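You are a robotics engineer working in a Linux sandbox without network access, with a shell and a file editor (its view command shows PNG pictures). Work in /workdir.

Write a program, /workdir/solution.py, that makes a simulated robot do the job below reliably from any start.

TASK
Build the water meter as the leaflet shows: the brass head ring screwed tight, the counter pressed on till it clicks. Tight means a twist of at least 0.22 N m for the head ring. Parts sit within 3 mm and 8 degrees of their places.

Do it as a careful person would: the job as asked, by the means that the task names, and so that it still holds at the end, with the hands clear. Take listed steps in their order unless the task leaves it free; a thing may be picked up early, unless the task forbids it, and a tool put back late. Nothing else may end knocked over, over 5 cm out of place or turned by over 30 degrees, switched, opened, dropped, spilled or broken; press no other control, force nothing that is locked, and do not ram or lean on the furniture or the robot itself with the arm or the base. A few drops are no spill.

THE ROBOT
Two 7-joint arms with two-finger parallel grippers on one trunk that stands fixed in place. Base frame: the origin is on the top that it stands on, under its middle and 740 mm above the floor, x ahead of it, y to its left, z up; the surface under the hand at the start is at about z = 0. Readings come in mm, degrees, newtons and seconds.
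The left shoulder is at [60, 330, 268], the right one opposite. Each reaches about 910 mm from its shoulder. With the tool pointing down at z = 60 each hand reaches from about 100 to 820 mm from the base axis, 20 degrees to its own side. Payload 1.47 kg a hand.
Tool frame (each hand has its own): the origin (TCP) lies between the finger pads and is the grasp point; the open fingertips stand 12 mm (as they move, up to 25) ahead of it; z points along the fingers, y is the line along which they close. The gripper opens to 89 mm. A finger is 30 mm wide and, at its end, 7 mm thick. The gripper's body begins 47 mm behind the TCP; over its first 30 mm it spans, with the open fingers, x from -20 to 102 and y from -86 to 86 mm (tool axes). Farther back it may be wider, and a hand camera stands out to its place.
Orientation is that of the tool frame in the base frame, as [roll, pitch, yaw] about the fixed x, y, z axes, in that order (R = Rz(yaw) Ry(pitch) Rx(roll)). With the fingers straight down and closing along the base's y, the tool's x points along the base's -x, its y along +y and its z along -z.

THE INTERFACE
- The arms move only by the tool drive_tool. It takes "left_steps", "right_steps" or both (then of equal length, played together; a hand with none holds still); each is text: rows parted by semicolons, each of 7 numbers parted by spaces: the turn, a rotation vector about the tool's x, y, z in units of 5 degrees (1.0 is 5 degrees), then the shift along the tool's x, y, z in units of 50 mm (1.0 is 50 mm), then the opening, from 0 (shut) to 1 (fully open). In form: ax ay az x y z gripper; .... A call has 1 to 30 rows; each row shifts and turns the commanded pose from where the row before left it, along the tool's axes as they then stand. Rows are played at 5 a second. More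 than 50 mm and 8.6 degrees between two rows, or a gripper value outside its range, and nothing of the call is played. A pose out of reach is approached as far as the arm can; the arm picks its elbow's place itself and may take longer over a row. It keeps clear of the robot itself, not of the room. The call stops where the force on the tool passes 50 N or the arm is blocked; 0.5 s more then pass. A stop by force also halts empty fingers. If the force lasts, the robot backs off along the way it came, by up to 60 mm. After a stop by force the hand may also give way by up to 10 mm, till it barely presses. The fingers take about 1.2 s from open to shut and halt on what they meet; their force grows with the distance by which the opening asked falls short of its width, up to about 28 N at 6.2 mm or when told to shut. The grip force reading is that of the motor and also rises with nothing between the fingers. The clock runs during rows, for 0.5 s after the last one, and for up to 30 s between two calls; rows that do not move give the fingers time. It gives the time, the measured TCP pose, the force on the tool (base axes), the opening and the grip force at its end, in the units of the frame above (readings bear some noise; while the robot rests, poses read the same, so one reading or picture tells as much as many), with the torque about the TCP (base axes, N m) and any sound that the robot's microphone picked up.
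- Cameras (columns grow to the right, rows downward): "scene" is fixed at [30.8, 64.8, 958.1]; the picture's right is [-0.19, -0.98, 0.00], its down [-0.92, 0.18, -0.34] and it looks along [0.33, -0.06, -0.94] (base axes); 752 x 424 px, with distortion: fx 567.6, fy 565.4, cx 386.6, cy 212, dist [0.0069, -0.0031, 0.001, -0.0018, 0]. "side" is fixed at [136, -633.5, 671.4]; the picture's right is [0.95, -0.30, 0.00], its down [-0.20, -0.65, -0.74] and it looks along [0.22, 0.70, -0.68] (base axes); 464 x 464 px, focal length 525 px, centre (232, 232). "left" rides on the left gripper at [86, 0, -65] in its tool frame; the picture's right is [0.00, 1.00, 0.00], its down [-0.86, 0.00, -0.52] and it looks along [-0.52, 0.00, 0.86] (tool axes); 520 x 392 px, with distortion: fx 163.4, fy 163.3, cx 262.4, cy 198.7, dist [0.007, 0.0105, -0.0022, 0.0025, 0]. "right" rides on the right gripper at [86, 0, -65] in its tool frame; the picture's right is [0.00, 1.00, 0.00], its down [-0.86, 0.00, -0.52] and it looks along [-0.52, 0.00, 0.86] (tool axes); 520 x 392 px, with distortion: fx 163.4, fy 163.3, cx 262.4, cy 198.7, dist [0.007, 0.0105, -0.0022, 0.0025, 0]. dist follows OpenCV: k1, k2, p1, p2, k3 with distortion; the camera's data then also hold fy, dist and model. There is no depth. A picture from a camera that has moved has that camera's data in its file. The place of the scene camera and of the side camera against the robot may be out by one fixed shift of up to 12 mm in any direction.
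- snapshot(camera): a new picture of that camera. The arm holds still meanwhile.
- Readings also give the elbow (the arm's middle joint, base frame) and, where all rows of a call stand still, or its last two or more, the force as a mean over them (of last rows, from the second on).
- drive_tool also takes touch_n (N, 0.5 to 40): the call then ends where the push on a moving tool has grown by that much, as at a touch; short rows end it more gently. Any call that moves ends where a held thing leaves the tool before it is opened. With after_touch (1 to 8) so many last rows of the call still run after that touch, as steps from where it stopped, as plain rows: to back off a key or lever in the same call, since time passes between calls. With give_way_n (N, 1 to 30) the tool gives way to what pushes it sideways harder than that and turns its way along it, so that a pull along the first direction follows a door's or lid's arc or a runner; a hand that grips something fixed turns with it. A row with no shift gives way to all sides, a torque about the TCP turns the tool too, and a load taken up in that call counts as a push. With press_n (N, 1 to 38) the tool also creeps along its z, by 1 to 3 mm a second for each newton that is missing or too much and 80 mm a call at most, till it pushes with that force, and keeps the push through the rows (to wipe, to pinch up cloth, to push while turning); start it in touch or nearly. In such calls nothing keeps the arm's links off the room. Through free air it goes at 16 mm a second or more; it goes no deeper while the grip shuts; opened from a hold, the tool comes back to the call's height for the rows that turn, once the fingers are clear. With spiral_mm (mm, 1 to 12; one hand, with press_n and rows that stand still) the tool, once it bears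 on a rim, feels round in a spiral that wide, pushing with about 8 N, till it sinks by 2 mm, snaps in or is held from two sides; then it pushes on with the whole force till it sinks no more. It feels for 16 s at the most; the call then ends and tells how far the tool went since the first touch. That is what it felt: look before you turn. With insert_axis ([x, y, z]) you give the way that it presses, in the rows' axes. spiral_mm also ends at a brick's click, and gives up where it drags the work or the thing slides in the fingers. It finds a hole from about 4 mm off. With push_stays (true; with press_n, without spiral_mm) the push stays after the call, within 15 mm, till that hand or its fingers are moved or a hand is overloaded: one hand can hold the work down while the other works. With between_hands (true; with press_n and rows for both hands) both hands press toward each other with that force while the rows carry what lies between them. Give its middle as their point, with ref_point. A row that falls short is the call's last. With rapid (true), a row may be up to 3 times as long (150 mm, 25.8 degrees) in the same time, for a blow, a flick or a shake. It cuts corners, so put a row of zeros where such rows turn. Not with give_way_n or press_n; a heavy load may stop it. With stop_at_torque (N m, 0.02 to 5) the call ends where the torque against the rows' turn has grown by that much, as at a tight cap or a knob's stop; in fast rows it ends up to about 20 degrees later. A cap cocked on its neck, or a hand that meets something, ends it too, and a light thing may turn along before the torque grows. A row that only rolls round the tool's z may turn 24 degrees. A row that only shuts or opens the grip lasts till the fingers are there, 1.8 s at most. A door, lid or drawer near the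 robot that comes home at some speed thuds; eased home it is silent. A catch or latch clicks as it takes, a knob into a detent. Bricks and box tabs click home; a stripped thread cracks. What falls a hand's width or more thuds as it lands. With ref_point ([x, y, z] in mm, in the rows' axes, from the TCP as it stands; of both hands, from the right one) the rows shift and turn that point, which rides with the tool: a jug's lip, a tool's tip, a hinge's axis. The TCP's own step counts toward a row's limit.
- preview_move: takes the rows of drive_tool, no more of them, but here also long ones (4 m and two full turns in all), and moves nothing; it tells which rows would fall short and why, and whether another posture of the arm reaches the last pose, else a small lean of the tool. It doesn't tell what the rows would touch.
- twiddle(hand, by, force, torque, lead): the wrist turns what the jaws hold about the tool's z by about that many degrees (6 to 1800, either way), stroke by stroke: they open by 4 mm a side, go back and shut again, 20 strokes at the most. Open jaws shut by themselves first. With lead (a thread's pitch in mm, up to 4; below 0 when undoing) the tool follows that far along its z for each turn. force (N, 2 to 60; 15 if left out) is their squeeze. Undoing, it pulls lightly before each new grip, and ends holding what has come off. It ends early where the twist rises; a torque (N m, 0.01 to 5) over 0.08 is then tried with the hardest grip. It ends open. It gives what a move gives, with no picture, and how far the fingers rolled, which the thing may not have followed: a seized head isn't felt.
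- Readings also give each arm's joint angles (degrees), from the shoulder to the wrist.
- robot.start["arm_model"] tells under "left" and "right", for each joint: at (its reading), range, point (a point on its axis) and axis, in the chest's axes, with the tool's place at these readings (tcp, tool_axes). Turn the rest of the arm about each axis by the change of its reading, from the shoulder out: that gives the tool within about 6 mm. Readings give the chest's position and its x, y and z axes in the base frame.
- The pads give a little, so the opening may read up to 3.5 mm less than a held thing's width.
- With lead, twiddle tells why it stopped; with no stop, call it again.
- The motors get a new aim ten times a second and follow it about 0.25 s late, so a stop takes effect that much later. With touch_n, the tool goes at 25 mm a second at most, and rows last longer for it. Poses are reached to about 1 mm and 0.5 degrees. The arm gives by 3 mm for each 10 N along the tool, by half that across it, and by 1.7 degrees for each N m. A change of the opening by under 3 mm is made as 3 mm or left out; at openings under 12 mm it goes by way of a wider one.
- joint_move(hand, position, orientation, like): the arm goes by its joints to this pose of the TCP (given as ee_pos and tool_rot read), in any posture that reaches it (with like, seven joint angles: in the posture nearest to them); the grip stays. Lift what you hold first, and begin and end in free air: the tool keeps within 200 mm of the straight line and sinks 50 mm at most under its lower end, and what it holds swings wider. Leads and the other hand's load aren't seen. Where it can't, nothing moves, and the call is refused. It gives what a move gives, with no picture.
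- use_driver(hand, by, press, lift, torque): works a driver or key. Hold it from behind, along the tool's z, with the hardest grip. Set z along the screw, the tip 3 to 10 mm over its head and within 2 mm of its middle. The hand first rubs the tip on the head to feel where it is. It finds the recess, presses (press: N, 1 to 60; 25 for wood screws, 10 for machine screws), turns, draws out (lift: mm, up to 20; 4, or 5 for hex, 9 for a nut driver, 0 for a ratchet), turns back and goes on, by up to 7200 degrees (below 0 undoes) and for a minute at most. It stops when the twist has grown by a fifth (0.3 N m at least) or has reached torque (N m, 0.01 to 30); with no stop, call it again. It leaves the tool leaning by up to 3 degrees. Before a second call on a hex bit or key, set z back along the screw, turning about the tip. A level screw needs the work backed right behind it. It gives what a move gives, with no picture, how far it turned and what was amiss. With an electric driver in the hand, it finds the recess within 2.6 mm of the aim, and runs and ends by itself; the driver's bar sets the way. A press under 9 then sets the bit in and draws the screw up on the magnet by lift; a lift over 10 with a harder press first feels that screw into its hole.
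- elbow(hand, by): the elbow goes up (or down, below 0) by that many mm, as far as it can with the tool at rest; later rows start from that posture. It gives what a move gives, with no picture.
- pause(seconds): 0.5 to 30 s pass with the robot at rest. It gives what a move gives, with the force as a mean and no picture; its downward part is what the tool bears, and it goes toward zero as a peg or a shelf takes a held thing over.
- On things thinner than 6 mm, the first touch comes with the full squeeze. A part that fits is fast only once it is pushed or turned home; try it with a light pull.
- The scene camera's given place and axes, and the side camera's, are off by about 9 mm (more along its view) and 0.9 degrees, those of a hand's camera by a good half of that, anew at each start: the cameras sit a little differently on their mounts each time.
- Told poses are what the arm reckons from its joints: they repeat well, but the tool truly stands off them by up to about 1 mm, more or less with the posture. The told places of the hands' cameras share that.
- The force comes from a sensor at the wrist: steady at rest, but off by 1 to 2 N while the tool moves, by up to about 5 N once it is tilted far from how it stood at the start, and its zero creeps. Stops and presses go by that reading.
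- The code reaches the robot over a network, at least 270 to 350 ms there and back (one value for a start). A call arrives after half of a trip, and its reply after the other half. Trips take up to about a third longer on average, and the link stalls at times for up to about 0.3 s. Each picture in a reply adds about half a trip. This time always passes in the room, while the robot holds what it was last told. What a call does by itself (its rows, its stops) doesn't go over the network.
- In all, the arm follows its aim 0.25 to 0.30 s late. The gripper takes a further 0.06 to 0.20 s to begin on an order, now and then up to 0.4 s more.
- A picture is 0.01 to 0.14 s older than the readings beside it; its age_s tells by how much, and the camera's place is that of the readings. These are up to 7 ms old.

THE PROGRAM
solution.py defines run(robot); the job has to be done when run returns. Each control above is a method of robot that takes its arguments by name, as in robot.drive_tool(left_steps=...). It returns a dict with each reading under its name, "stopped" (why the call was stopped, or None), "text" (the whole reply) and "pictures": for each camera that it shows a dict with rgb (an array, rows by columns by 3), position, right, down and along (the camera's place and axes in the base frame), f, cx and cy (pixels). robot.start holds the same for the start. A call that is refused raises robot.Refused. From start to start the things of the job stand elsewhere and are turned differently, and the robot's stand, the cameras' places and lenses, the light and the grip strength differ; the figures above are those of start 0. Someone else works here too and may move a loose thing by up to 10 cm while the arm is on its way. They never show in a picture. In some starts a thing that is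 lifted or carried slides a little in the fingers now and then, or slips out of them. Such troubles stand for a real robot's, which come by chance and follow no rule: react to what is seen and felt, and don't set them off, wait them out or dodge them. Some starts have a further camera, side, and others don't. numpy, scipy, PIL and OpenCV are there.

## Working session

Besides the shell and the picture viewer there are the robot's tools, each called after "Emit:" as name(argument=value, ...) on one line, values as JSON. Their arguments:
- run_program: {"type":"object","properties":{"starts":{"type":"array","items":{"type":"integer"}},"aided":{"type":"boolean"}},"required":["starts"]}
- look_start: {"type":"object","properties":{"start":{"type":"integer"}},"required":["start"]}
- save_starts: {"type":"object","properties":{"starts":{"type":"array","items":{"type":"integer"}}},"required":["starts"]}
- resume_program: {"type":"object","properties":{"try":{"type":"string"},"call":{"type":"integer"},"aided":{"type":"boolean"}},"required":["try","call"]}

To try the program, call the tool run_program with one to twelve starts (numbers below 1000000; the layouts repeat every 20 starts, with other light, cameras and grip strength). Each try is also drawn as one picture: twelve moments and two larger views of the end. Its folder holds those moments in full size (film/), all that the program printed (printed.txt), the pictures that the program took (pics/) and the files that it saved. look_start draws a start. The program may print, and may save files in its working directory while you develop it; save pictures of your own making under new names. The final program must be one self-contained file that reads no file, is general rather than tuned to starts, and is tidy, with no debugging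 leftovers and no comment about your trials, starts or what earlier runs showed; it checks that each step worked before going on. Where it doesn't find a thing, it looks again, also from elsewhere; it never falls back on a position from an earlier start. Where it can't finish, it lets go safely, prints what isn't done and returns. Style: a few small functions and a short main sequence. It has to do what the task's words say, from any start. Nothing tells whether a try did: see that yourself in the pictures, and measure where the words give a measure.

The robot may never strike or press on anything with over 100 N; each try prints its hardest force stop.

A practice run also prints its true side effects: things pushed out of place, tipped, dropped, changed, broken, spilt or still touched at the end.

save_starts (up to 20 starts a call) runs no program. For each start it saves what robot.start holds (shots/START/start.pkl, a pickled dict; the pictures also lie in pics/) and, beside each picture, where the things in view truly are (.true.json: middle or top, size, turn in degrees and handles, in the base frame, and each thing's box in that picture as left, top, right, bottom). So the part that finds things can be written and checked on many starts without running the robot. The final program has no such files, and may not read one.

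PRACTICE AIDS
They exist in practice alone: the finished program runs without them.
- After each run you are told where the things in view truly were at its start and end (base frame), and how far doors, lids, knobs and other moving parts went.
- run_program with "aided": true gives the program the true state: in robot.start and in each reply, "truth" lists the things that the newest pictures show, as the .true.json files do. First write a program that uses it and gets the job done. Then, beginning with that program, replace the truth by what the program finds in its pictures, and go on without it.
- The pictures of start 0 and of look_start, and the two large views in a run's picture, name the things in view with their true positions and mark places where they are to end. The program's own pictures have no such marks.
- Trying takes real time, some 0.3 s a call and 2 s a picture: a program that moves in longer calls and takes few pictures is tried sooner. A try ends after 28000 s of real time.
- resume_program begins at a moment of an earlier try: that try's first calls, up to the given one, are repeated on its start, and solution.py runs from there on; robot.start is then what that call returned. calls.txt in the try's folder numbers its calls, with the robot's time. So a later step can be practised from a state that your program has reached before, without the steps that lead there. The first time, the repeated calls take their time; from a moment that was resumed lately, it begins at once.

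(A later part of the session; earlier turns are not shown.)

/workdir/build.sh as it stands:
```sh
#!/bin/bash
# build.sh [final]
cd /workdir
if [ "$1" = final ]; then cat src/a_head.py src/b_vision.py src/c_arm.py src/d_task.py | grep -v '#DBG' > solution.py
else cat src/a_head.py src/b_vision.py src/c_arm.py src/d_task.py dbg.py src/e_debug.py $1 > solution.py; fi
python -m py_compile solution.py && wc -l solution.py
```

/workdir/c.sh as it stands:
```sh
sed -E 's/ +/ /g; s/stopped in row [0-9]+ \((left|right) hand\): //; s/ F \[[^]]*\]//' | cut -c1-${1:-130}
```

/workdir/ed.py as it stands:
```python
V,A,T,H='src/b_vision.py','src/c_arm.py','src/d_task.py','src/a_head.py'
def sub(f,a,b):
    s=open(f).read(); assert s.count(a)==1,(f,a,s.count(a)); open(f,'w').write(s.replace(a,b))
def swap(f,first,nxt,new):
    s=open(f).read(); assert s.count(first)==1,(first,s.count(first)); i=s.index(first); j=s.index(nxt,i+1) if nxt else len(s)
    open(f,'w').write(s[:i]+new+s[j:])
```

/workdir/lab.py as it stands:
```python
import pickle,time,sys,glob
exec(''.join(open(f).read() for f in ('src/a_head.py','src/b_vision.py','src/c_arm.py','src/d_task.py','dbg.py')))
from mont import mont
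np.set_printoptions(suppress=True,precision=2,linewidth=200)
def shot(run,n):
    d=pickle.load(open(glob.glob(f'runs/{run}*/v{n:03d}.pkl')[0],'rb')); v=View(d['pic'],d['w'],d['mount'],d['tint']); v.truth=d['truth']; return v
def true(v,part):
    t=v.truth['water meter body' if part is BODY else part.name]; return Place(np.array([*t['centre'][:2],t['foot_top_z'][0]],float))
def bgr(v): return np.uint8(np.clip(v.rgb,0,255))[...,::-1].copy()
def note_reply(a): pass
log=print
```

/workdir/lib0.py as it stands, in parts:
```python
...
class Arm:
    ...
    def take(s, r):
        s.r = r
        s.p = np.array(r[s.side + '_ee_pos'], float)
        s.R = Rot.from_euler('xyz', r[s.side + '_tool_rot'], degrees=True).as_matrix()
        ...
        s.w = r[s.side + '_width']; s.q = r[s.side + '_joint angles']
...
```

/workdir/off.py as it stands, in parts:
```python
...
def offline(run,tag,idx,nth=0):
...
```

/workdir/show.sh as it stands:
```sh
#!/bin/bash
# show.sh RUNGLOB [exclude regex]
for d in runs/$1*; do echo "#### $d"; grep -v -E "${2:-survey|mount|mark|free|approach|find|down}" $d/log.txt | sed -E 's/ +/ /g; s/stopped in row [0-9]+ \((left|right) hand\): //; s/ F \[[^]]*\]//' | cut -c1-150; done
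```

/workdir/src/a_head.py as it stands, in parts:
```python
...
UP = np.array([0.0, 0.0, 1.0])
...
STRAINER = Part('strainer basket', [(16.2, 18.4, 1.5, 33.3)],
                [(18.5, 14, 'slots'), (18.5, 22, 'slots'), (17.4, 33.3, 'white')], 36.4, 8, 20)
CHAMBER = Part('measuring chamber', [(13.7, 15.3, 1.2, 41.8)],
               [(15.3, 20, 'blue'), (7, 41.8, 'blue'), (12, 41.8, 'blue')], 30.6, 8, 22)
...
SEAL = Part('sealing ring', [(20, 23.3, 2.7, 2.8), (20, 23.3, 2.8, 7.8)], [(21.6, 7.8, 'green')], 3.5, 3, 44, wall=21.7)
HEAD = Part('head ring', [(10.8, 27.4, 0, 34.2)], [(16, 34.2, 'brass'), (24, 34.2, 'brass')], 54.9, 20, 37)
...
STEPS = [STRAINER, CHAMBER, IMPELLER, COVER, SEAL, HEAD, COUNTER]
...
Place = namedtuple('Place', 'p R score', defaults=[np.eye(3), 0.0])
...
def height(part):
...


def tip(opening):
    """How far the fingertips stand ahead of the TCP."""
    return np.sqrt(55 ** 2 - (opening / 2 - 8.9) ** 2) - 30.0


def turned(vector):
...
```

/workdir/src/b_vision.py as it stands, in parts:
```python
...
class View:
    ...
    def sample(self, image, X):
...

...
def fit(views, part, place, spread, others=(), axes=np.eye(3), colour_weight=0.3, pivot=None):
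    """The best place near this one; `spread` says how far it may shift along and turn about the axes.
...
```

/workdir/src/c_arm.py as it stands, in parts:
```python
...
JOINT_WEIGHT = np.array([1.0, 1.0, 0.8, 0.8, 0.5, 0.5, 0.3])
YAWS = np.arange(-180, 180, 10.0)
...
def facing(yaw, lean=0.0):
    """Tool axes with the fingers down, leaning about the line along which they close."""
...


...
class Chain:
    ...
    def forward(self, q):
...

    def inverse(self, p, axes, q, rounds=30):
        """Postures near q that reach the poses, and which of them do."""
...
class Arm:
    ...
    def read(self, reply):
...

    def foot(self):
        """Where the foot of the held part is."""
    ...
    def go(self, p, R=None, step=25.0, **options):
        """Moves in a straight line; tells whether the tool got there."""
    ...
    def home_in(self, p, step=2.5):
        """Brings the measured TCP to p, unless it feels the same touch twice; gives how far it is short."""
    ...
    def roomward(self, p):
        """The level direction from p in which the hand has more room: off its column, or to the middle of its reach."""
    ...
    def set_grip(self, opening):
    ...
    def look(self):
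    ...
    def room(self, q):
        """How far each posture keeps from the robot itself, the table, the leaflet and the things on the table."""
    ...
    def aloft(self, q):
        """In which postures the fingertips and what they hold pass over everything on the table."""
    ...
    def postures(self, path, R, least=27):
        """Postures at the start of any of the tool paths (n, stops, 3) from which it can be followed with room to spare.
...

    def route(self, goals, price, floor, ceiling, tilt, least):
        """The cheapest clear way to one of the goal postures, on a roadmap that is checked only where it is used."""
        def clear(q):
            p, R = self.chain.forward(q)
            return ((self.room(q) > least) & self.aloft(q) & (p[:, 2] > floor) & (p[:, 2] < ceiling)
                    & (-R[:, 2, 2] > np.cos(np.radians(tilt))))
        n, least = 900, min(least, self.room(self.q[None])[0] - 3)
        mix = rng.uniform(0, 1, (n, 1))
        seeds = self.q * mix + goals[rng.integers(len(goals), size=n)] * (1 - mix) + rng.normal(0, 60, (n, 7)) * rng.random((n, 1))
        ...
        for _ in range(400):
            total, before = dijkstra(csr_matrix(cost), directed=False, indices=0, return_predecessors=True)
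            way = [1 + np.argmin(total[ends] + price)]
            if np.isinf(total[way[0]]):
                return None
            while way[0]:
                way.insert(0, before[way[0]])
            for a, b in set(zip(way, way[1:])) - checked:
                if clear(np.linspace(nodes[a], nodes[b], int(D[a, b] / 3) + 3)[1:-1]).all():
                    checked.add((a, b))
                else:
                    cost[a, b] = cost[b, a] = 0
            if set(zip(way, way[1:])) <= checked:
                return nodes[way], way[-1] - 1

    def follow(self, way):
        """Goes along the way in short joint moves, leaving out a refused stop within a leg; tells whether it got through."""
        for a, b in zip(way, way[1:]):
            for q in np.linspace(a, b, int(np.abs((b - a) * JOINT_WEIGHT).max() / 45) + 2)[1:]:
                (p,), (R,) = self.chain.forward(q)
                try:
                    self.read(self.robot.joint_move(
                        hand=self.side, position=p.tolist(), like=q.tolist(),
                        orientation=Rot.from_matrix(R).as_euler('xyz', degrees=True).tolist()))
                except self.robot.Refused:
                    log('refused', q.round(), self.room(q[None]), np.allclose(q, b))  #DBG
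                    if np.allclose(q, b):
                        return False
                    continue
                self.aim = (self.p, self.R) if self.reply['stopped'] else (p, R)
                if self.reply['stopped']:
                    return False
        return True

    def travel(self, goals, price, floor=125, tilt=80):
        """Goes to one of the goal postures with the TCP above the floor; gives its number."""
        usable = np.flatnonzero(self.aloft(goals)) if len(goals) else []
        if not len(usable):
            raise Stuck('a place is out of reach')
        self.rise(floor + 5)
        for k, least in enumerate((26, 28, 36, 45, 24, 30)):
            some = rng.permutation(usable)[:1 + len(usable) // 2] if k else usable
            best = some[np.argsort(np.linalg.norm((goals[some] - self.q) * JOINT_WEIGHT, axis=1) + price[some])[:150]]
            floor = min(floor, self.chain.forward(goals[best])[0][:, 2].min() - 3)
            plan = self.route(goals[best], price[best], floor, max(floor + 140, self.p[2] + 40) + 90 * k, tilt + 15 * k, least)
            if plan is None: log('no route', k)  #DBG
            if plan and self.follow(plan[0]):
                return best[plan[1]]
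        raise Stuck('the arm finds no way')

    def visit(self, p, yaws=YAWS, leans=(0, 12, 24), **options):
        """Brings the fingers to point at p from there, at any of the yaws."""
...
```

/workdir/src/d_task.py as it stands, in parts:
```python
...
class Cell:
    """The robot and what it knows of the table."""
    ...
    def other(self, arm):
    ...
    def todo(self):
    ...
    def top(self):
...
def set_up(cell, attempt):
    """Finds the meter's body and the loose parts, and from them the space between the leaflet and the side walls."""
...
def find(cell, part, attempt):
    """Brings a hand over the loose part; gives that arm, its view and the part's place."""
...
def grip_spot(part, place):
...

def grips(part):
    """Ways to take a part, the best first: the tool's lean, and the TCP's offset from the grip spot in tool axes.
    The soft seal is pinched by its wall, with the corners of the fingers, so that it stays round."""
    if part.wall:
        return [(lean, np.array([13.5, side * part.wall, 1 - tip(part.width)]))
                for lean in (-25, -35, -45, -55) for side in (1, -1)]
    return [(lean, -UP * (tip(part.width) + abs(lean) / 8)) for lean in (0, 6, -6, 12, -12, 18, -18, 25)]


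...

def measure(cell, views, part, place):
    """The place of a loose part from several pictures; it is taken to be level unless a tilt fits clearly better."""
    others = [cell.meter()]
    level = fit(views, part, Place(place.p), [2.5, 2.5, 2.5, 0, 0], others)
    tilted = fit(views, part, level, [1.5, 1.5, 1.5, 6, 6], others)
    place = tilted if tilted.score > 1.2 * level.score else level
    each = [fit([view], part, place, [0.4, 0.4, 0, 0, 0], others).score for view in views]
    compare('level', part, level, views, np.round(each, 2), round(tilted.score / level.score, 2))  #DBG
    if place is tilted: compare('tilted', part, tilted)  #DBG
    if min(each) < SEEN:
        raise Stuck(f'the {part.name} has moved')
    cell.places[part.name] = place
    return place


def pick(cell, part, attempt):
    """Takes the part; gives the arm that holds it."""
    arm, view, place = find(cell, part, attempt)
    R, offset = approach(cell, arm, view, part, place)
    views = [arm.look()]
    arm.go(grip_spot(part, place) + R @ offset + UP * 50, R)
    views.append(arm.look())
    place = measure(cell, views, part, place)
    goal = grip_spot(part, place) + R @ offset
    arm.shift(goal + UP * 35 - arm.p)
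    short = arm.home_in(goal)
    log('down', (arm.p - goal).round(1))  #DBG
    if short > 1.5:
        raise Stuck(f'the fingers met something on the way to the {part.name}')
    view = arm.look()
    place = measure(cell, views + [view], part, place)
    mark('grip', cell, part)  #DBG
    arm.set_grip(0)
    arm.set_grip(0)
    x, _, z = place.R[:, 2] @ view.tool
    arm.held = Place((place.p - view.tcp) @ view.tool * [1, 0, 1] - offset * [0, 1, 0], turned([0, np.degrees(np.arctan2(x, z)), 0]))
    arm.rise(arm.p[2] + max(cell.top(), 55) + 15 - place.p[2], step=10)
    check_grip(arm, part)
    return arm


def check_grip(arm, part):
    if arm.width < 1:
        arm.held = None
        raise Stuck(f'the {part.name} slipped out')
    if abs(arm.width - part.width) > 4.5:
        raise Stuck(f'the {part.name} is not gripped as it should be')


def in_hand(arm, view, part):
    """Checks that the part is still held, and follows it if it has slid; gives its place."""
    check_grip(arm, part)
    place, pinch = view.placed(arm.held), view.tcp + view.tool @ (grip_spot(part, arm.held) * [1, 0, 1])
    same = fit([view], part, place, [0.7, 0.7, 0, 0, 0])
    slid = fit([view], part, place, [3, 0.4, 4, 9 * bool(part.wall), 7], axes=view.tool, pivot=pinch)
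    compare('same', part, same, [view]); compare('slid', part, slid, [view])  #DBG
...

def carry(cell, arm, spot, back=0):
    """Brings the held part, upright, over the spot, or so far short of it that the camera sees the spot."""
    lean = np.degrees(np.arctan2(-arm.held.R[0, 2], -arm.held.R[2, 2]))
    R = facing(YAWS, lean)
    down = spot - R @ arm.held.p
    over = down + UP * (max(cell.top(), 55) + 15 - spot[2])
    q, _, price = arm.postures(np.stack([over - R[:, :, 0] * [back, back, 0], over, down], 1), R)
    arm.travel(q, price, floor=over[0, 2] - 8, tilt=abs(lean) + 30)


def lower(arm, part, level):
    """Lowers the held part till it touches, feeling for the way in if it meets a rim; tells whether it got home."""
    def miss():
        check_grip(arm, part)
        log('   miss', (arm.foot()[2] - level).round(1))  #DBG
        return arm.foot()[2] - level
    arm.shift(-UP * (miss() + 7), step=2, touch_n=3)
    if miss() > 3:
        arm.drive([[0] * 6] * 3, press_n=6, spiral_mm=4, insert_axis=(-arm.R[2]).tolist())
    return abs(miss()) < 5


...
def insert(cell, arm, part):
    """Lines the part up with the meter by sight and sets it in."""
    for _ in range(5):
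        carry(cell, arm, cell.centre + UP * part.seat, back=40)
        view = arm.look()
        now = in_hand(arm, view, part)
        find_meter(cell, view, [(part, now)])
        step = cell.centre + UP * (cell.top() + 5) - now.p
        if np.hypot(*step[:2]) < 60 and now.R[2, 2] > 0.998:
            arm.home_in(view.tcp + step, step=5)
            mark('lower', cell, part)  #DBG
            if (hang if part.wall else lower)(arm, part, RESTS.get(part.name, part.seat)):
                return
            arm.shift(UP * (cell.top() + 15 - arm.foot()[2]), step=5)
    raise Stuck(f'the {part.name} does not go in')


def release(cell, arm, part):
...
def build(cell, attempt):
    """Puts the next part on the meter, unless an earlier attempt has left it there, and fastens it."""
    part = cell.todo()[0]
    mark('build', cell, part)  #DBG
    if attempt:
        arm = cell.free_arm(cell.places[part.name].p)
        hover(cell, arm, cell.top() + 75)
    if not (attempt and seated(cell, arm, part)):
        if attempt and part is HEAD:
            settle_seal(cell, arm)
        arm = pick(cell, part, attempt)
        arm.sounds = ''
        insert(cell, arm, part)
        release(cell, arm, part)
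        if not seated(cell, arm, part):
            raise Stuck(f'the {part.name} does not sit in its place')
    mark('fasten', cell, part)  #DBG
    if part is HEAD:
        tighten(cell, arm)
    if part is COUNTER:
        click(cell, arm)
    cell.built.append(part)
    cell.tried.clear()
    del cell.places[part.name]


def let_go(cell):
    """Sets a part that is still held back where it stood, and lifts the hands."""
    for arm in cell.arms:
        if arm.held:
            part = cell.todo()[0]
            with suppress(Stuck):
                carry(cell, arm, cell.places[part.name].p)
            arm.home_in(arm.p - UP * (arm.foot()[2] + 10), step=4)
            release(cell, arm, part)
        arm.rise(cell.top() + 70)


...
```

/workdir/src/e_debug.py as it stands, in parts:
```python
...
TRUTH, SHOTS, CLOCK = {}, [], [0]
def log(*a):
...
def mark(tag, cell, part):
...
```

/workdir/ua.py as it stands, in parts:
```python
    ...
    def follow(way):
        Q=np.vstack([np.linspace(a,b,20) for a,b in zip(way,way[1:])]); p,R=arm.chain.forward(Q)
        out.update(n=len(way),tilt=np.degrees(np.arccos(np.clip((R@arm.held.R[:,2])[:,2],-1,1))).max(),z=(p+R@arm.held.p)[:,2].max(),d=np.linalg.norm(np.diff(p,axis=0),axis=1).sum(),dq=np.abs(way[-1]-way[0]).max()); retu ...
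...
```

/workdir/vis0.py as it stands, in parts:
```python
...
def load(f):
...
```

```bash
cd /workdir; cat > e1.py <<'E'
from ed import *
sub(A,'''    def route(self, goals''','''    def leg(self, a, b, step):
        """Postures on the way from a to b; with a part in the hand they neither tilt nor lift it needlessly."""
        q = np.linspace(a, b, int(np.linalg.norm((b - a) * JOINT_WEIGHT) / step) + 2)
        if self.held:
            p, R = self.chain.forward(q)
            p[:, 2], up = np.linspace(p[0, 2], p[-1, 2], len(q)), np.linspace(R[0, 2], R[-1, 2], len(q))
            up = np.einsum('nij,nj->ni', R, up / np.linalg.norm(up, axis=1, keepdims=True))
            q = self.chain.inverse(p, Rot.from_rotvec(np.cross(up, UP)).as_matrix() @ R, q, 8)[0]
        return q[1:]

    def route(self, goals''')
sub(A,"if clear(np.linspace(nodes[a], nodes[b], int(D[a, b] / 3) + 3)[1:-1]).all():","if clear(self.leg(nodes[a], nodes[b], 3))[:-1].all():")
swap(A,'    def follow(self, way):','    def travel(','''    def joint_move(self, q):
        (p,), (R,) = self.chain.forward(q)
        self.read(self.robot.joint_move(hand=self.side, position=p.tolist(), like=q.tolist(),
                                        orientation=Rot.from_matrix(R).as_euler('xyz', degrees=True).tolist()))
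        self.aim = (self.p, self.R) if self.reply['stopped'] else (p, R)
        return not self.reply['stopped']

    def follow(self, way):
        """Goes along the way in short moves, slowly with a part in the hand; tells whether it got through."""
        for a, b in zip(way, way[1:]):
            stops = self.leg(a, b, 22 if self.held else 55)
            for q, p, R in zip(stops, *self.chain.forward(stops)):
                if self.held and self.go(p, R, step=18) and np.abs(self.q - q).max() < 10:
                    continue
                if self.held: log('   posture', (self.q - q).round(), np.linalg.norm(self.p - p).round())  #DBG
                try:
                    if not self.joint_move(q):
                        return False
                except self.robot.Refused:
                    log('refused', q.round(), self.room(q[None]), np.allclose(q, stops[-1]))  #DBG
                    if np.allclose(q, stops[-1]):
                        return False
        return True

''')
sub(T,"level = fit(views, part, Place(place.p), [2.5, 2.5, 2.5, 0, 0], others)","level = fit(views, part, Place(place.p * [1, 1, 0] + UP * 3), [2.5, 2.5, 1.2, 0, 0], others)")
sub(T,"    return abs(miss()) < 5\n","    return -5 < miss() < (10 if part in (STRAINER, CHAMBER) else 5)\n")
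E
python e1.py; sed -i 's/np.linspace(a,b,20)/arm.leg(a,b,5)/' ua.py; python ua.py | awk '{print $1,$2,$4,$6,$8,$10,$12,$13}' | tr -d ',}' | column -c 200; grep -h "left the tool" runs/05[89]*/log.txt | ./c.sh 120 | awk '{print $7,$8,$9}' | sort | uniq -c | sort -k1,1nr | head -20
```

```text
      1 107.8] w 0.0
      1 128.1] w 0.0
      1 134.6] w 14.8
      1 61.4] w 0.0bash: column: command not found
```

```bash
cd /workdir; cat > e1.py <<'E'
from ed import *
swap(A,'    def follow(self, way):','    def travel(','''    def follow(self, way):
        """Goes along the way in short moves, slowly with a part in the hand; tells whether it got through."""
        for a, b in zip(way, way[1:]):
            stops = self.leg(a, b, 22 if self.held else 50)
            for q, p, R in zip(stops, *self.chain.forward(stops)):
                if self.held and not self.go(p, R, step=18) and 'force' in str(self.reply['stopped']):
                    return False
                if self.held and np.abs(self.q - q).max() < 10:
                    continue
                if self.held: log('   posture', (self.q - q).round(), np.linalg.norm(self.p - p).round())  #DBG
                try:
                    if not self.joint_move(q):
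                        return False
                except self.robot.Refused:
                    log('refused', q.round(), self.room(q[None]), np.allclose(q, stops[-1]))  #DBG
                    if np.allclose(q, stops[-1]):
                        return False
        return True

''')
E
python e1.py; python ua.py | awk '{printf "%s/%s n%s t%s z%s d%s %ss | ", $1,$2,$4,$6,$8,$10,$13; if (NR%7==0) print ""}' | tr -d ',}' | sed 's/0[0-9]*_start//g'; grep -h "left the tool" runs/0[45]*/log.txt | ./c.sh 120 | grep -o "w [0-9.]*" | sort | uniq -c
```

```text
2/0 n2 t0 z70 d223 0.6s | 2/1 n2 t0 z70 d94 0.6s | 2/2 n2 t0 z79 d240 0.5s | 2/3 n2 t0 z88 d157 0.6s | 2/4 n2 t0 z98 d183 0.5s | 2/5 n2 t0 z98 d268 0.5s | 2/6 n2 t0 z98 d170 0.6s | 
4/0 n2 t0 z70 d379 0.5s | 4/1 n2 t0 z70 d186 0.5s | 4/2 n5 t8 z172 d451 1.6s | 4/3 n2 t0 z88 d142 0.6s | 4/4 n2 t0 z98 d346 0.6s | 4/5 n2 t0 z98 d157 0.5s | 4/6 n2 t0 z98 d361 0.5s | 
7/0 n2 t30 z164 d578 0.7s | 7/1 n2 t0 z70 d262 0.6s | 7/2 n2 t0 z79 d199 0.6s | 7/3 n2 t0 z88 d201 0.6s | 7/4 n2 t0 z98 d151 0.6s | 7/5 n2 t0 z98 d308 0.5s | 7/6 n2 t0 z98 d434 0.7s | 
11/0 n2 t0 z70 d144 0.7s | 11/1 n2 t0 z70 d283 0.6s | 11/2 n2 t0 z79 d259 0.5s | 11/3 n2 t0 z88 d140 0.6s | 11/4 n2 t0 z98 d282 0.5s | 11/5 n2 t0 z98 d344 0.5s | 11/6 n2 t0 z98 d202 0.5s | 
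13/0 n2 t0 z70 d176 0.6s | 13/1 n2 t0 z70 d277 0.6s | 13/2 n2 t0 z79 d177 0.5s | 13/3 n2 t0 z88 d100 0.6s | 13/4 n2 t0 z98 d258 0.7s | 13/5 n2 t0 z98 d236 0.5s | 13/6 n2 t0 z98 d274 0.6s | 
17/0 n2 t0 z70 d129 0.6s | 17/1 n2 t0 z70 d204 0.6s | 17/2 n2 t0 z79 d284 0.5s | 17/3 n2 t0 z88 d211 0.5s | 17/4 n2 t0 z98 d162 0.6s | 17/5 n2 t0 z98 d229 0.6s | 17/6 n2 t6 z98 d564 0.5s | 
25/0 n2 t17 z75 d491 0.6s | 25/1 n2 t0 z70 d277 0.8s | 25/2 n2 t0 z79 d282 0.5s | 25/3 n2 t0 z88 d168 0.6s | 25/4 n2 t0 z98 d237 0.6s | 25/5 n2 t0 z98 d178 0.6s | 25/6 n2 t0 z98 d257 0.5s | 
      3 w 0.0
      1 w 14.8
```

```bash
cd /workdir; cat > e1.py <<'E'
from ed import *
sub(A,"                if clear(self.leg(nodes[a], nodes[b], 3))[:-1].all():\n",
"""                q = self.leg(nodes[a], nodes[b], 3)
                if clear(q)[:-1].all() and np.abs(np.diff(q, axis=0)).max(initial=0) < 20:
""")
sub(H,'''def tip(opening):''','''def lowest(part, R):
    """How far below its foot the part reaches when it is turned like this."""
    return max(0, *[outer * np.hypot(*R[2, :2]) - z * R[2, 2] for _, outer, *ends in part.tubes for z in ends])


def tip(opening):''')
swap(T,'def carry(','def lower(','''def carry(cell, arm, part, spot, back=0):
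    """Brings the held part over the spot, or so far short of it that the camera sees the spot.
    It turns the part upright, or as near to that as the hand can lean."""
    lean = max(-70, np.degrees(np.arctan2(-arm.held.R[0, 2], -arm.held.R[2, 2]) + 1.5) % 360 - 86)
    R = facing(YAWS, lean)
    down = spot + UP * lowest(part, R[0] @ arm.held.R) - R @ arm.held.p
    over = down + UP * (max(cell.top(), 55) + 15 - spot[2])
    q, _, price = arm.postures(np.stack([over - R[:, :, 0] * [back, back, 0], over, down], 1), R)
    arm.travel(q, price, floor=over[0, 2] - 8, tilt=abs(lean) + 30)


''')
sub(T,"    lean = max(-70, np.degrees(np.arctan2(-arm.held.R[0, 2], -arm.held.R[2, 2]) + 1.5) % 360 - 86)\n",
"    lean = max(-70, (np.degrees(np.arctan2(-arm.held.R[0, 2], -arm.held.R[2, 2])) - 60) % 360 - 300)\n")
sub(T,"carry(cell, arm, cell.centre + UP * part.seat, back=40)","carry(cell, arm, part, cell.centre + UP * part.seat, back=40)")
sub(T,"carry(cell, arm, cell.places[part.name].p)","carry(cell, arm, part, cell.places[part.name].p)")
E
python e1.py; cat > ub.py <<'E'
exec(open('off.py').read())
cell=offline('061_start25','build',6); cell.places={}; cell.centre=np.array([300,0,0.]); cell.front=450
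arm=cell.arms[0]; arm.width=40
for lean,tz in ((-70,19),(-65,19),(-60,19),(20,10),(25,10)):
  print(lean)
  for x in (60,120,200,280,360,420):
    row=[]
    for y in (0,80,160,240,320,400,480,560):
        R=facing(YAWS,lean); p=np.array([x,y,tz])-R[:,:,2]*24
        q,k,_=arm.postures(np.stack([p+UP*60,p],1),R); row.append(len(set(k)))
    print(x,row)
E
python ub.py
```

```text
-70
60 [0, 4, 11, 0, 0, 0, 23, 19]
120 [0, 8, 11, 5, 0, 4, 24, 22]
200 [3, 8, 11, 11, 17, 20, 24, 20]
280 [9, 7, 8, 10, 18, 19, 19, 14]
360 [5, 10, 11, 12, 14, 14, 16, 13]
420 [2, 5, 10, 8, 9, 11, 15, 12]
-65
60 [0, 2, 12, 1, 0, 0, 22, 21]
120 [0, 8, 13, 6, 0, 3, 24, 22]
200 [3, 10, 15, 15, 20, 21, 28, 22]
280 [7, 8, 9, 13, 18, 21, 20, 16]
360 [4, 9, 11, 12, 16, 16, 18, 16]
420 [2, 6, 8, 8, 10, 12, 13, 12]
-60
60 [0, 3, 12, 1, 0, 0, 23, 23]
120 [0, 10, 13, 6, 0, 3, 24, 22]
200 [1, 10, 17, 17, 20, 21, 29, 23]
280 [8, 9, 12, 15, 20, 22, 23, 17]
360 [5, 10, 13, 14, 19, 18, 21, 16]
420 [3, 7, 9, 12, 12, 16, 15, 14]
20
60 [0, 6, 18, 3, 0, 0, 25, 36]
120 [0, 13, 20, 6, 0, 0, 26, 35]
200 [2, 16, 30, 26, 15, 25, 31, 36]
280 [0, 16, 28, 36, 33, 35, 36, 36]
360 [4, 15, 23, 29, 29, 29, 29, 29]
420 [2, 5, 13, 13, 13, 13, 13, 13]
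25
60 [0, 6, 17, 4, 0, 0, 25, 31]
120 [0, 13, 19, 11, 0, 0, 25, 36]
200 [3, 17, 24, 25, 16, 22, 29, 35]
280 [0, 17, 29, 34, 30, 32, 35, 36]
360 [3, 14, 21, 27, 27, 27, 27, 27]
420 [2, 5, 11, 13, 13, 13, 13, 13]
```

```bash
cd /workdir; cat > e1.py <<'E'
from ed import *
swap(T,'def grips(part):','def measure(','''def toppled(place):
    return place.R[2, 2] < 0.7


def grips(part, place):
    """Ways to take a part, the best first: the tool's lean, and the TCP's offset from the grip spot in tool axes.
    The soft seal is pinched by its wall, with the corners of the fingers, so that it stays round."""
    if part.wall:
        return [(lean, np.array([13.5, side * part.wall, 1 - tip(part.width)]))
                for lean in (-25, -35, -45, -55) for side in (1, -1)]
    if toppled(place):
        space = grip_spot(part, place)[2] - place.p[2] + lowest(part, place.R) - 2.5
        return [(lean, UP * (min(10, space - abs(lean) / 4) - tip(part.width))) for lean in (20, 10, 0, -10)]
    return [(lean, -UP * (tip(part.width) + abs(lean) / 8)) for lean in (0, 6, -6, 12, -12, 18, -18, 25)]


def clutter(view, part, place, yaws, opening, offset):
    """For each yaw, how much the picture shows (a rim, a neighbour) where the fingers would come down."""
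    sides, reach = ([np.sign(offset[1])], 12) if part.wall else ([1, -1], 18)
    feet = np.array([(x, offset[1] + side * (opening / 2 + y), 0)
                     for side in sides for y in range(-1, 12, 3) for x in range(-reach, reach + 1, 3)])
    X = feet @ facing(yaws).transpose(0, 2, 1) + grip_spot(part, place)
    return np.linalg.norm(view.sample(view.edges[0], X), axis=-1).mean(1)


def approach(cell, arm, view, part, place):
    """Chooses a grip unlike those that were tried, from which the way to the meter is short; a lying part is taken
    with its top toward the camera. Goes to a pose above and beside the grip, and gives its axes and offset."""
    arm.set_grip(part.width + (10 if part.wall else 16))
    ways = grips(part, place)
    yaws = YAWS if abs(place.R[2, 2]) > 0.7 else np.degrees(np.arctan2(-place.R[1, 2:], -place.R[0, 2:]))
    onward = arm.postures(np.tile(cell.centre + UP * 125, (len(YAWS), 1, 1)), facing(YAWS, ways[0][0]))[0]
    options, cheapest = [], np.inf
    for rank, ((lean, offset), aside) in enumerate(product(ways, (55 * arm.roomward(place.p), UP * 35))):
        R = facing(yaws, lean)
        p = grip_spot(part, place) + R @ offset
        trouble = 60 * rank + 1500 * clutter(view, part, place, yaws, arm.grip, offset)
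        trouble += sum(500 * ((R * tried).sum((1, 2)) > 2.7) for tried in cell.tried)
        q, k, price = arm.postures(np.stack([p + aside + UP * 62, p + UP * 50, p], 1), R)
        price += trouble[k] + 4 * np.maximum(cdist(q * JOINT_WEIGHT, onward * JOINT_WEIGHT).min(1, initial=300) - 110, 0)
        options.append((q, R[k], np.tile(offset, (len(k), 1)), price))
        cheapest = price.min(initial=cheapest)
        if cheapest < trouble.min() - 330:
            break
    q, R, offsets, price = map(np.concatenate, zip(*options))
    chosen = arm.travel(q, price, floor=115)
    log('approach', arm.side, 'tried', len(options), 'trouble', trouble.min().round(), trouble.max().round(), 'price', price[chosen].round(), R[chosen][:, 2], offsets[chosen], 'room', arm.room(arm.q[None]), arm.q.round(), cdist(arm.q[None] * JOINT_WEIGHT, onward * JOINT_WEIGHT).min().round())  #DBG
    cell.tried.append(R[chosen])
    return R[chosen], offsets[chosen]


''')
sub(T,'''def pick(cell, part, attempt):
    """Takes the part; gives the arm that holds it."""
    arm, view, place = find(cell, part, attempt)
''','''def take(cell, arm, view, part, place):
    """Grips the part and lifts it."""
''')
sub(T,'''    check_grip(arm, part)
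    return arm

''','''    check_grip(arm, part)


def set_down(cell, arm, part):
    """Stands the held part where it was taken from."""
    with suppress(Stuck):
        carry(cell, arm, part, cell.places[part.name].p * [1, 1, 0] + UP * 3)
    arm.home_in(arm.p - UP * (arm.foot()[2] + 10), step=4)
    release(cell, arm, part)


def pick(cell, part, attempt):
    """Takes the part; gives the arm that holds it."""
    arm, view, place = find(cell, part, attempt)
    take(cell, arm, view, part, place)
    return arm

''')
sub(T,'''            part = cell.todo()[0]
            with suppress(Stuck):
                carry(cell, arm, part, cell.places[part.name].p)
            arm.home_in(arm.p - UP * (arm.foot()[2] + 10), step=4)
            release(cell, arm, part)
''','''            set_down(cell, arm, cell.todo()[0])
''')
E
python e1.py; cat > x5.py <<'E'
# scene maker: tips each part over by 90 degrees, twice, and takes pictures (uses truth)
real_measure = measure
def round_look(cell, arm, part, tag, yaw):
    t = None
    for dy, z, off in ((0, 135, 0), (120, 135, 30), (240, 100, 0), (60, 200, 90)):
        c = cell.places[part.name].p * [1, 1, 0] + arm.roomward(cell.places[part.name].p) * off
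        with suppress(Stuck):
            arm.visit(c + UP * z, [yaw + dy + d for d in (-30, -15, 0, 15, 30)], floor=min(z, 125))
        arm.look(); t = TRUTH.get(part.name) or t
        log('SCENE', len(SHOTS), part.name, tag, round(yaw), TRUTH.get(part.name))
    return t
def tip_over(cell, arm, part, lean_to=-70):
    R = facing(YAWS, lean_to); spot = cell.places[part.name].p * [1, 1, 0] + UP * 3
    mid = arm.held.p + arm.held.R[:, 2] * height(part) / 2
    down = spot + UP * lowest(part, R[0] @ arm.held.R) - R @ arm.held.p * [0, 0, 1] - R @ mid * [1, 1, 0]
    q, _, price = arm.postures(np.stack([down + UP * 67, down], 1), R)
    arm.travel(q, price, floor=down[0, 2] + 59, tilt=100)
    arm.home_in(arm.p - UP * 90, step=4)
    a = arm.R @ arm.held.R[:, 2]
    release(cell, arm, part)
    return np.degrees(np.arctan2(a[1], a[0]))
def run(robot):
    global measure, grips
    cell = Cell(robot); set_up(cell, 0); real_grips = grips
    for part in STEPS:
        if part is SEAL: continue
        try:
            measure = real_measure
            grips = lambda part, place: [(lean, -UP * (tip(part.width) + abs(lean) / 8)) for lean in (25, 18)]
            arm, view, place = find(cell, part, 0); cell.tried.clear()
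            take(cell, arm, view, part, place); grips = real_grips
            yaw = tip_over(cell, arm, part)
            t = round_look(cell, arm, part, 'lying', yaw)
            R = Rot.from_euler('yz', [t['tilt'], yaw], degrees=True).as_matrix()
            cell.places[part.name] = Place(np.array(t['centre']) - R[:, 2] * height(part) / 2, R, 1)
            mark('lying', cell, part)
        except Stuck as e:
            log('STUCK', e); let_go(cell)
E
./build.sh x5.py
```

```text
1169 solution.py
```

Emit:
run_program(starts=[4], aided=true)

```text
start 4: the program ran to its end; ended at 545 s after 309 calls; force stops 0; side effects: none; picture: runs/066_start4/film.png
truly, at the start (base frame, mm): water meter body middle [267.0, -13.0, 22.0], turned -165.0 degrees; strainer basket middle [181.0, 300.0, 22.0], turned 56.0 degrees; measuring chamber middle [275.0, 214.0, 26.0], turned -22.0 degrees; impeller middle [-20.0, 202.0, 24.0], turned 165.0 degrees; chamber cover middle [300.0, 124.0, 18.0], turned -112.0 degrees; sealing ring middle [36.0, -222.0, 4.0], turned 47.0 degrees; head ring middle [333.0, -210.0, 22.0], turned 38.0 degrees; counter middle [253.0, -361.0, 17.0], turned 31.0 degrees; water meter leaflet middle [513.0, -85.0, 133.0], turned -93.0 degrees; meter head tray middle [280.0, -281.0, 6.0], turned -91.0 degrees; meter insert tray middle [245.0, 213.0, 6.0], turned -89.0 degrees
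truly, at the end (base frame, mm): water meter body middle [267.0, -13.0, 22.0], turned -165.0 degrees; strainer basket middle [172.0, 305.0, 23.0], turned -29.0 degrees; measuring chamber middle [274.0, 283.0, 26.0], turned -16.0 degrees; impeller middle [159.0, 258.0, 15.0], turned -46.0 degrees; chamber cover middle [122.0, 279.0, 13.0], turned -140.0 degrees; sealing ring middle [36.0, -222.0, 4.0], turned 47.0 degrees; head ring middle [155.0, -383.0, 23.0], turned 174.0 degrees; counter middle [257.0, -364.0, 27.0], turned 18.0 degrees; meter head tray middle [280.0, -281.0, 6.0], turned -91.0 degrees; water meter leaflet middle [513.0, -85.0, 133.0], turned -93.0 degrees; meter insert tray middle [245.0, 213.0, 6.0], turned -89.0 degrees
```

```bash
cd /workdir; ./show.sh 066 "survey|mount|mark|free|find|level" | sed "s/'name': '[a-z ]*', //" | cut -c1-170
```

```text
#### runs/066_start4
approach left tried 1 trouble 565.0 1930.0 price 165.0 [-0.42 -0.07 -0.91] [ -0. -0. -27.33] room [97.95] [ 60. -44. -57. 159. -24. 75. 41.] 60.0
down [-0.1 0.3 0.8]
 posture [ 9. -17. -5. -2. -10. 14. 10.] 1.0
 posture [ 4. -19. -5. -2. -12. 9. 14.] 1.0
 posture [ -6. -16. 2. -1. -11. 3. 14.] 1.0
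 * 125.2 left [198.1 329.7 32.1] w 35.5 "touch
 * 127.8 left [198.6 330.2 32.2] w 35.5 "touch
 true release ([181.0, 300.0, 25.0], [-2.0, 53.0], 95) tcp [198.6 330.2 32.2] w 35.5 25.1
SCENE 5 strainer basket lying 60 {'centre': [182.0, 300.0, 23.0], 'size': [37.0, 37.0, 33.0], 'yaw': -28.0, 'tilt': 91, 'fo
no route 0
SCENE 6 strainer basket lying 60 {'centre': [182.0, 300.0, 23.0], 'size': [37.0, 37.0, 33.0], 'yaw': -28.0, 'tilt': 91, 'fo
SCENE 7 strainer basket lying 60 {'centre': [182.0, 300.0, 23.0], 'size': [37.0, 37.0, 33.0], 'yaw': -28.0, 'tilt': 91, 'fo
SCENE 8 strainer basket lying 60 {'centre': [182.0, 300.0, 23.0], 'size': [37.0, 37.0, 33.0], 'yaw': -28.0, 'tilt': 91, 'fo
approach left tried 1 trouble 207.0 910.0 price -243.0 [-0.37 0.21 -0.91] [ -0. -0. -27.75] room [65.53] [ 86. 58. -80. 114. -136. -86. 134.] 30.0
down [ 0.5 -0. -0.3]
STUCK the measuring chamber has moved
approach left tried 1 trouble 408.0 772.0 price -18.0 [ 0.42 0.07 -0.91] [ -0. -0. -28.02] room [44.18] [-152. 34. -83. 134. -163. -61. 119.] 79.0
down [-0.2 0.2 0.2]
STUCK a place is out of reach
 * 266.4 left [183.5 291.7 103.8] w 10.9 "touch
 * 268.9 left [183.5 291.7 103.8] w 10.9 "touch
 true release ([182.0, 300.0, 23.0], [-3.0, 49.0], 91) tcp [183.6 291.7 103.8] w 10.9 25.6
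approach left tried 1 trouble 1152.0 1332.0 price 705.0 [-0.07 0.42 -0.91] [ -0. -0. -28.11] room [68.16] [ 103. 66. -88. 121. -136. -75. 91.] 27.0
down [0.7 0.4 0.1]
STUCK a place is out of reach
 * 318.1 left [185.2 286.6 81.5] w 19.5 "touch
 * 320.6 left [185.3 286.7 81.5] w 19.5 "touch
 true release ([182.0, 300.0, 23.0], [-3.0, 49.0], 91) tcp [185.3 286.6 81.5] w 19.5 25.8
approach right tried 1 trouble 743.0 1572.0 price 293.0 [ 0.37 0.21 -0.91] [ -0. -0. -24.9] room [68.91] [ -1. -20. 22. 159. -142. -19. -43.] 33.0
down [-0.1 0.2 0. ]
no route 0
no route 1
no route 2
no route 3
no route 4
no route 5
no route 0
no route 1
no route 2
no route 3
no route 4
no route 5
 * 393.6 right [ 324.6 -214.3 42.2] w 54.2 "touch
 * 396.2 right [ 324. -214.4 40.6] w 53.8 "touch
 * 398.8 right [ 324.2 -214.3 41. ] w 53.8 "touch
 true release ([172.0, 305.0, 23.0], [1.0, 45.0], 90) tcp [ 323.9 -214.3 41. ] w 53.8 25.4
approach right tried 1 trouble 427.0 1022.0 price -23.0 [ 0.32 0.27 -0.91] [ -0. -0. -26.67] room [51.71] [ -17. -24. -19. 168. -148. -32. -102.] 61.0
down [-0.2 -0.1 -0.5]
no route 0
no route 1
no route 2
no route 3
no route 4
 posture [-11. -0. 11. -0. -0. 0. 0.] 1.0
 posture [-13. -1. 15. -0. -3. 1. 3.] 1.0
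 posture [-9. -1. 10. -0. -2. 0. 2.] 0.0
 posture [-11. -1. 13. -0. -3. 0. 3.] 0.0
 posture [-19. -6. 25. -1. -11. 1. 11.] 1.0
 posture [ 3. 15. -10. 2. 14. -11. -12.] 1.0
 posture [ 4. -17. -12. -3. -30. 9. 21.] 1.0
 posture [ -1. 33. 18. 2. 36. -10. -30.] 1.0
 * 493.2 right [ 247.9 -337.9 36.7] w 42.9 "touch
 * 495.7 right [ 247.9 -337.7 36.7] w 42.9 "touch
 true release ([257.0, -363.0, 27.0], [3.0, 52.0], 94) tcp [ 247.8 -337.7 36.7] w 42.9 24.7
SCENE 29 counter lying 110 {'centre': [257.0, -364.0, 27.0], 'size': [43.0, 43.0, 24.0], 'yaw': 18.0, 'tilt': 90, 'foot_top_z': [3.
SCENE 30 counter lying 110 {'centre': [257.0, -364.0, 27.0], 'size': [43.0, 43.0, 24.0], 'yaw': 18.0, 'tilt': 90, 'foot_top_z': [3.
SCENE 31 counter lying 110 {'centre': [257.0, -364.0, 27.0], 'size': [43.0, 43.0, 24.0], 'yaw': 18.0, 'tilt': 90, 'foot_top_z': [3.
SCENE 32 counter lying 110 {'centre': [257.0, -364.0, 27.0], 'size': [43.0, 43.0, 24.0], 'yaw': 18.0, 'tilt': 90, 'foot_top_z': [3.
```

View /workdir/runs/066_start4/film.png

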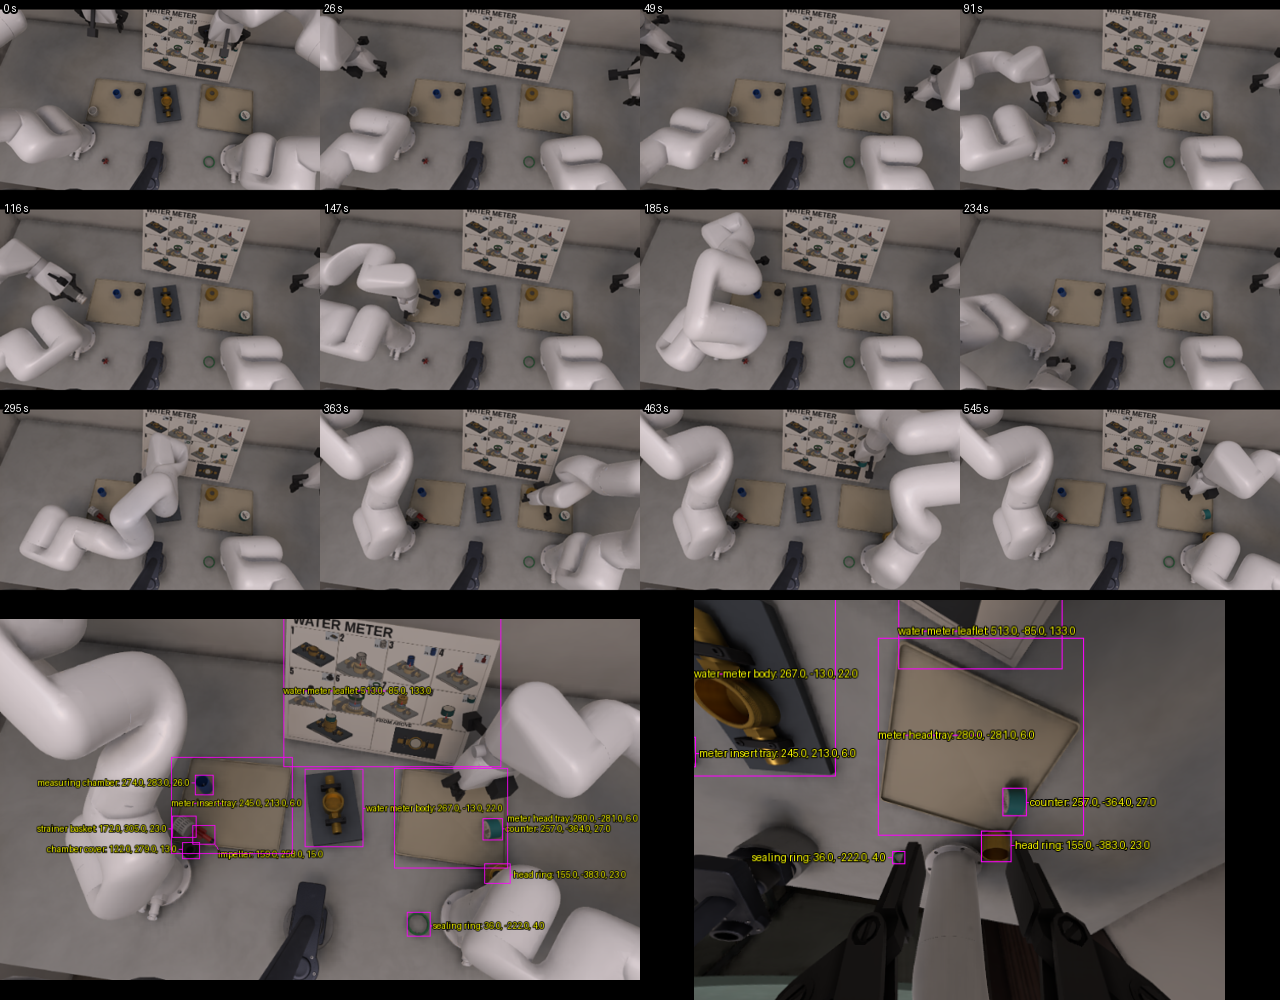

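```bash
cd /workdir; cat > uc.py <<'E'
import pickle,glob,sys,numpy as np
for f in sorted(glob.glob(f'runs/{sys.argv[1]}*/v*.pkl'))[int(sys.argv[3]):]:
    d=pickle.load(open(f,'rb')); t=d['truth'].get(sys.argv[2]); print(f[-7:-4],d['side'],d['aim'][0].round(),d['aim'][1][:,2].round(2),d['w'],t and (t['centre'],t['tilt']))
E
python uc.py 066 "head ring" 19; awk '$2>350 && $2<470' runs/066_start4/calls.txt | awk '{printf "%s@%s:%s ", $1,$2,substr($4,1,5)}'
```

```text
020 left [303. 112.  45.] [-0.07  0.42 -0.91] 35.5 ([333.0, -210.0, 22.0], 0)
021 right [ 333. -215.  135.] [-0.  0. -1.] 88.9 ([333.0, -210.0, 22.0], 0)
022 right [ 297. -168.  102.] [ 0.37  0.21 -0.91] 71.0 ([333.0, -210.0, 22.0], 0)
023 right [ 322. -217.   90.] [ 0.37  0.21 -0.91] 71.0 ([333.0, -210.0, 22.0], 0)
024 right [ 324. -214.   41.] [ 0.37  0.21 -0.91] 71.0 ([333.0, -210.0, 22.0], 0)
025 right [ 251. -366.  135.] [ 0. -0. -1.] 53.8 ([252.0, -365.0, 115.0], 26)
026 right [ 257. -313.  103.] [ 0.32  0.27 -0.91] 58.9 ([155.0, -383.0, 23.0], 164)
027 right [ 246. -367.   91.] [ 0.32  0.27 -0.91] 58.9 ([155.0, -383.0, 23.0], 164)
028 right [ 248. -370.   43.] [ 0.32  0.27 -0.91] 58.9 ([155.0, -383.0, 23.0], 164)
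029 right [ 257. -363.  135.] [-0.  0. -1.] 54.2 ([155.0, -383.0, 23.0], 165)
030 right [ 263. -334.  135.] [-0. -0. -1.] 54.2 ([155.0, -383.0, 23.0], 165)
031 right [ 257. -363.  100.] [-0.  0. -1.] 54.2 ([155.0, -383.0, 23.0], 165)
032 right [ 275. -275.  200.] [-0. -0. -1.] 54.2 ([155.0, -383.0, 23.0], 165)
212@353.6:drive 213@354.9:pause 214@355.9:drive 215@357.2:pause 216@358.6:pause 217@359.0:snaps 218@361.9:drive 219@363.0:drive 220@365.2:drive 221@393.6:drive 222@394.9:pause 223@396.2:drive 224@397.6:pause 225@398.8:drive 226@400.2:pause 227@401.5:pause 228@401.8:snaps 229@402.9:drive 230@404.9:drive 231@406.5:drive 232@408.6:joint 233@409.9:pause 234@410.2:snaps 235@412.7:drive 236@415.1:joint 237@416.6:joint 238@417.9:pause 239@418.2:snaps 240@419.9:drive 241@421.3:pause 242@421.6:snaps 243@423.3:drive 244@427.1:drive 245@428.4:pause 246@429.4:drive 247@430.7:pause 248@432.0:pause 249@432.4:snaps 250@435.4:drive 251@436.4:drive 252@438.6:drive 253@449.6:drive 254@451.5:drive 255@452.7:joint 256@454.8:drive 257@456.1:joint 258@457.8:drive 259@458.9:joint 260@460.4:drive 261@461.6:joint 262@463.1:drive 263@464.5:drive 264@466.1:joint 265@467.7:drive 266@469.2:drive 
```

```bash
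cd /workdir; cat > ud.py <<'E'
exec(open('off.py').read())
cell=offline('066_start4','grip',5); part=HEAD; place=cell.places[part.name]; arm=cell.arms[1]
arm.held=Place((place.p-arm.p)@arm.R, arm.R.T@facing(np.degrees(np.arctan2(arm.R[1,1],arm.R[0,1]))-90)@turned([0,180,0])); arm.width=part.width
print(arm.held)
p=arm.p+UP*(max(cell.top(),55)+15-place.p[2]); arm.q=arm.chain.inverse(p[None],arm.R[None],arm.q[None])[0][0]; arm.p=p; arm.aim=(p,arm.R)
print(arm.q,arm.room(arm.q[None]),arm.aloft(arm.q[None]),p,cell.other(arm).p)
arm.rise=lambda *a,**k:None
arm.follow=lambda way:(print(len(way),way.round()),True)[1]
t=time.time()
try: carry(cell,arm,part,place.p)
except Stuck as e: print(e)
print(time.time()-t)
E
python ud.py
```

```text
Place(p=array([ 6.36, -0.48, 36.12]), R=array([[-0.91,  0.  , -0.42],
       [ 0.  ,  1.  ,  0.  ],
       [ 0.42, -0.  , -0.91]]), score=0.0)
[  -4.34  -17.71    9.42  158.72 -139.35  -20.3   -60.95] [91.75] [ True] [ 323.99 -214.03  105.43] [290. 490. 270.]
2 [[  -4.  -18.    9.  159. -139.  -20.  -61.]
 [   2.  -17.    5.  158. -145.  -19.  -54.]]
0.600867509841919
```

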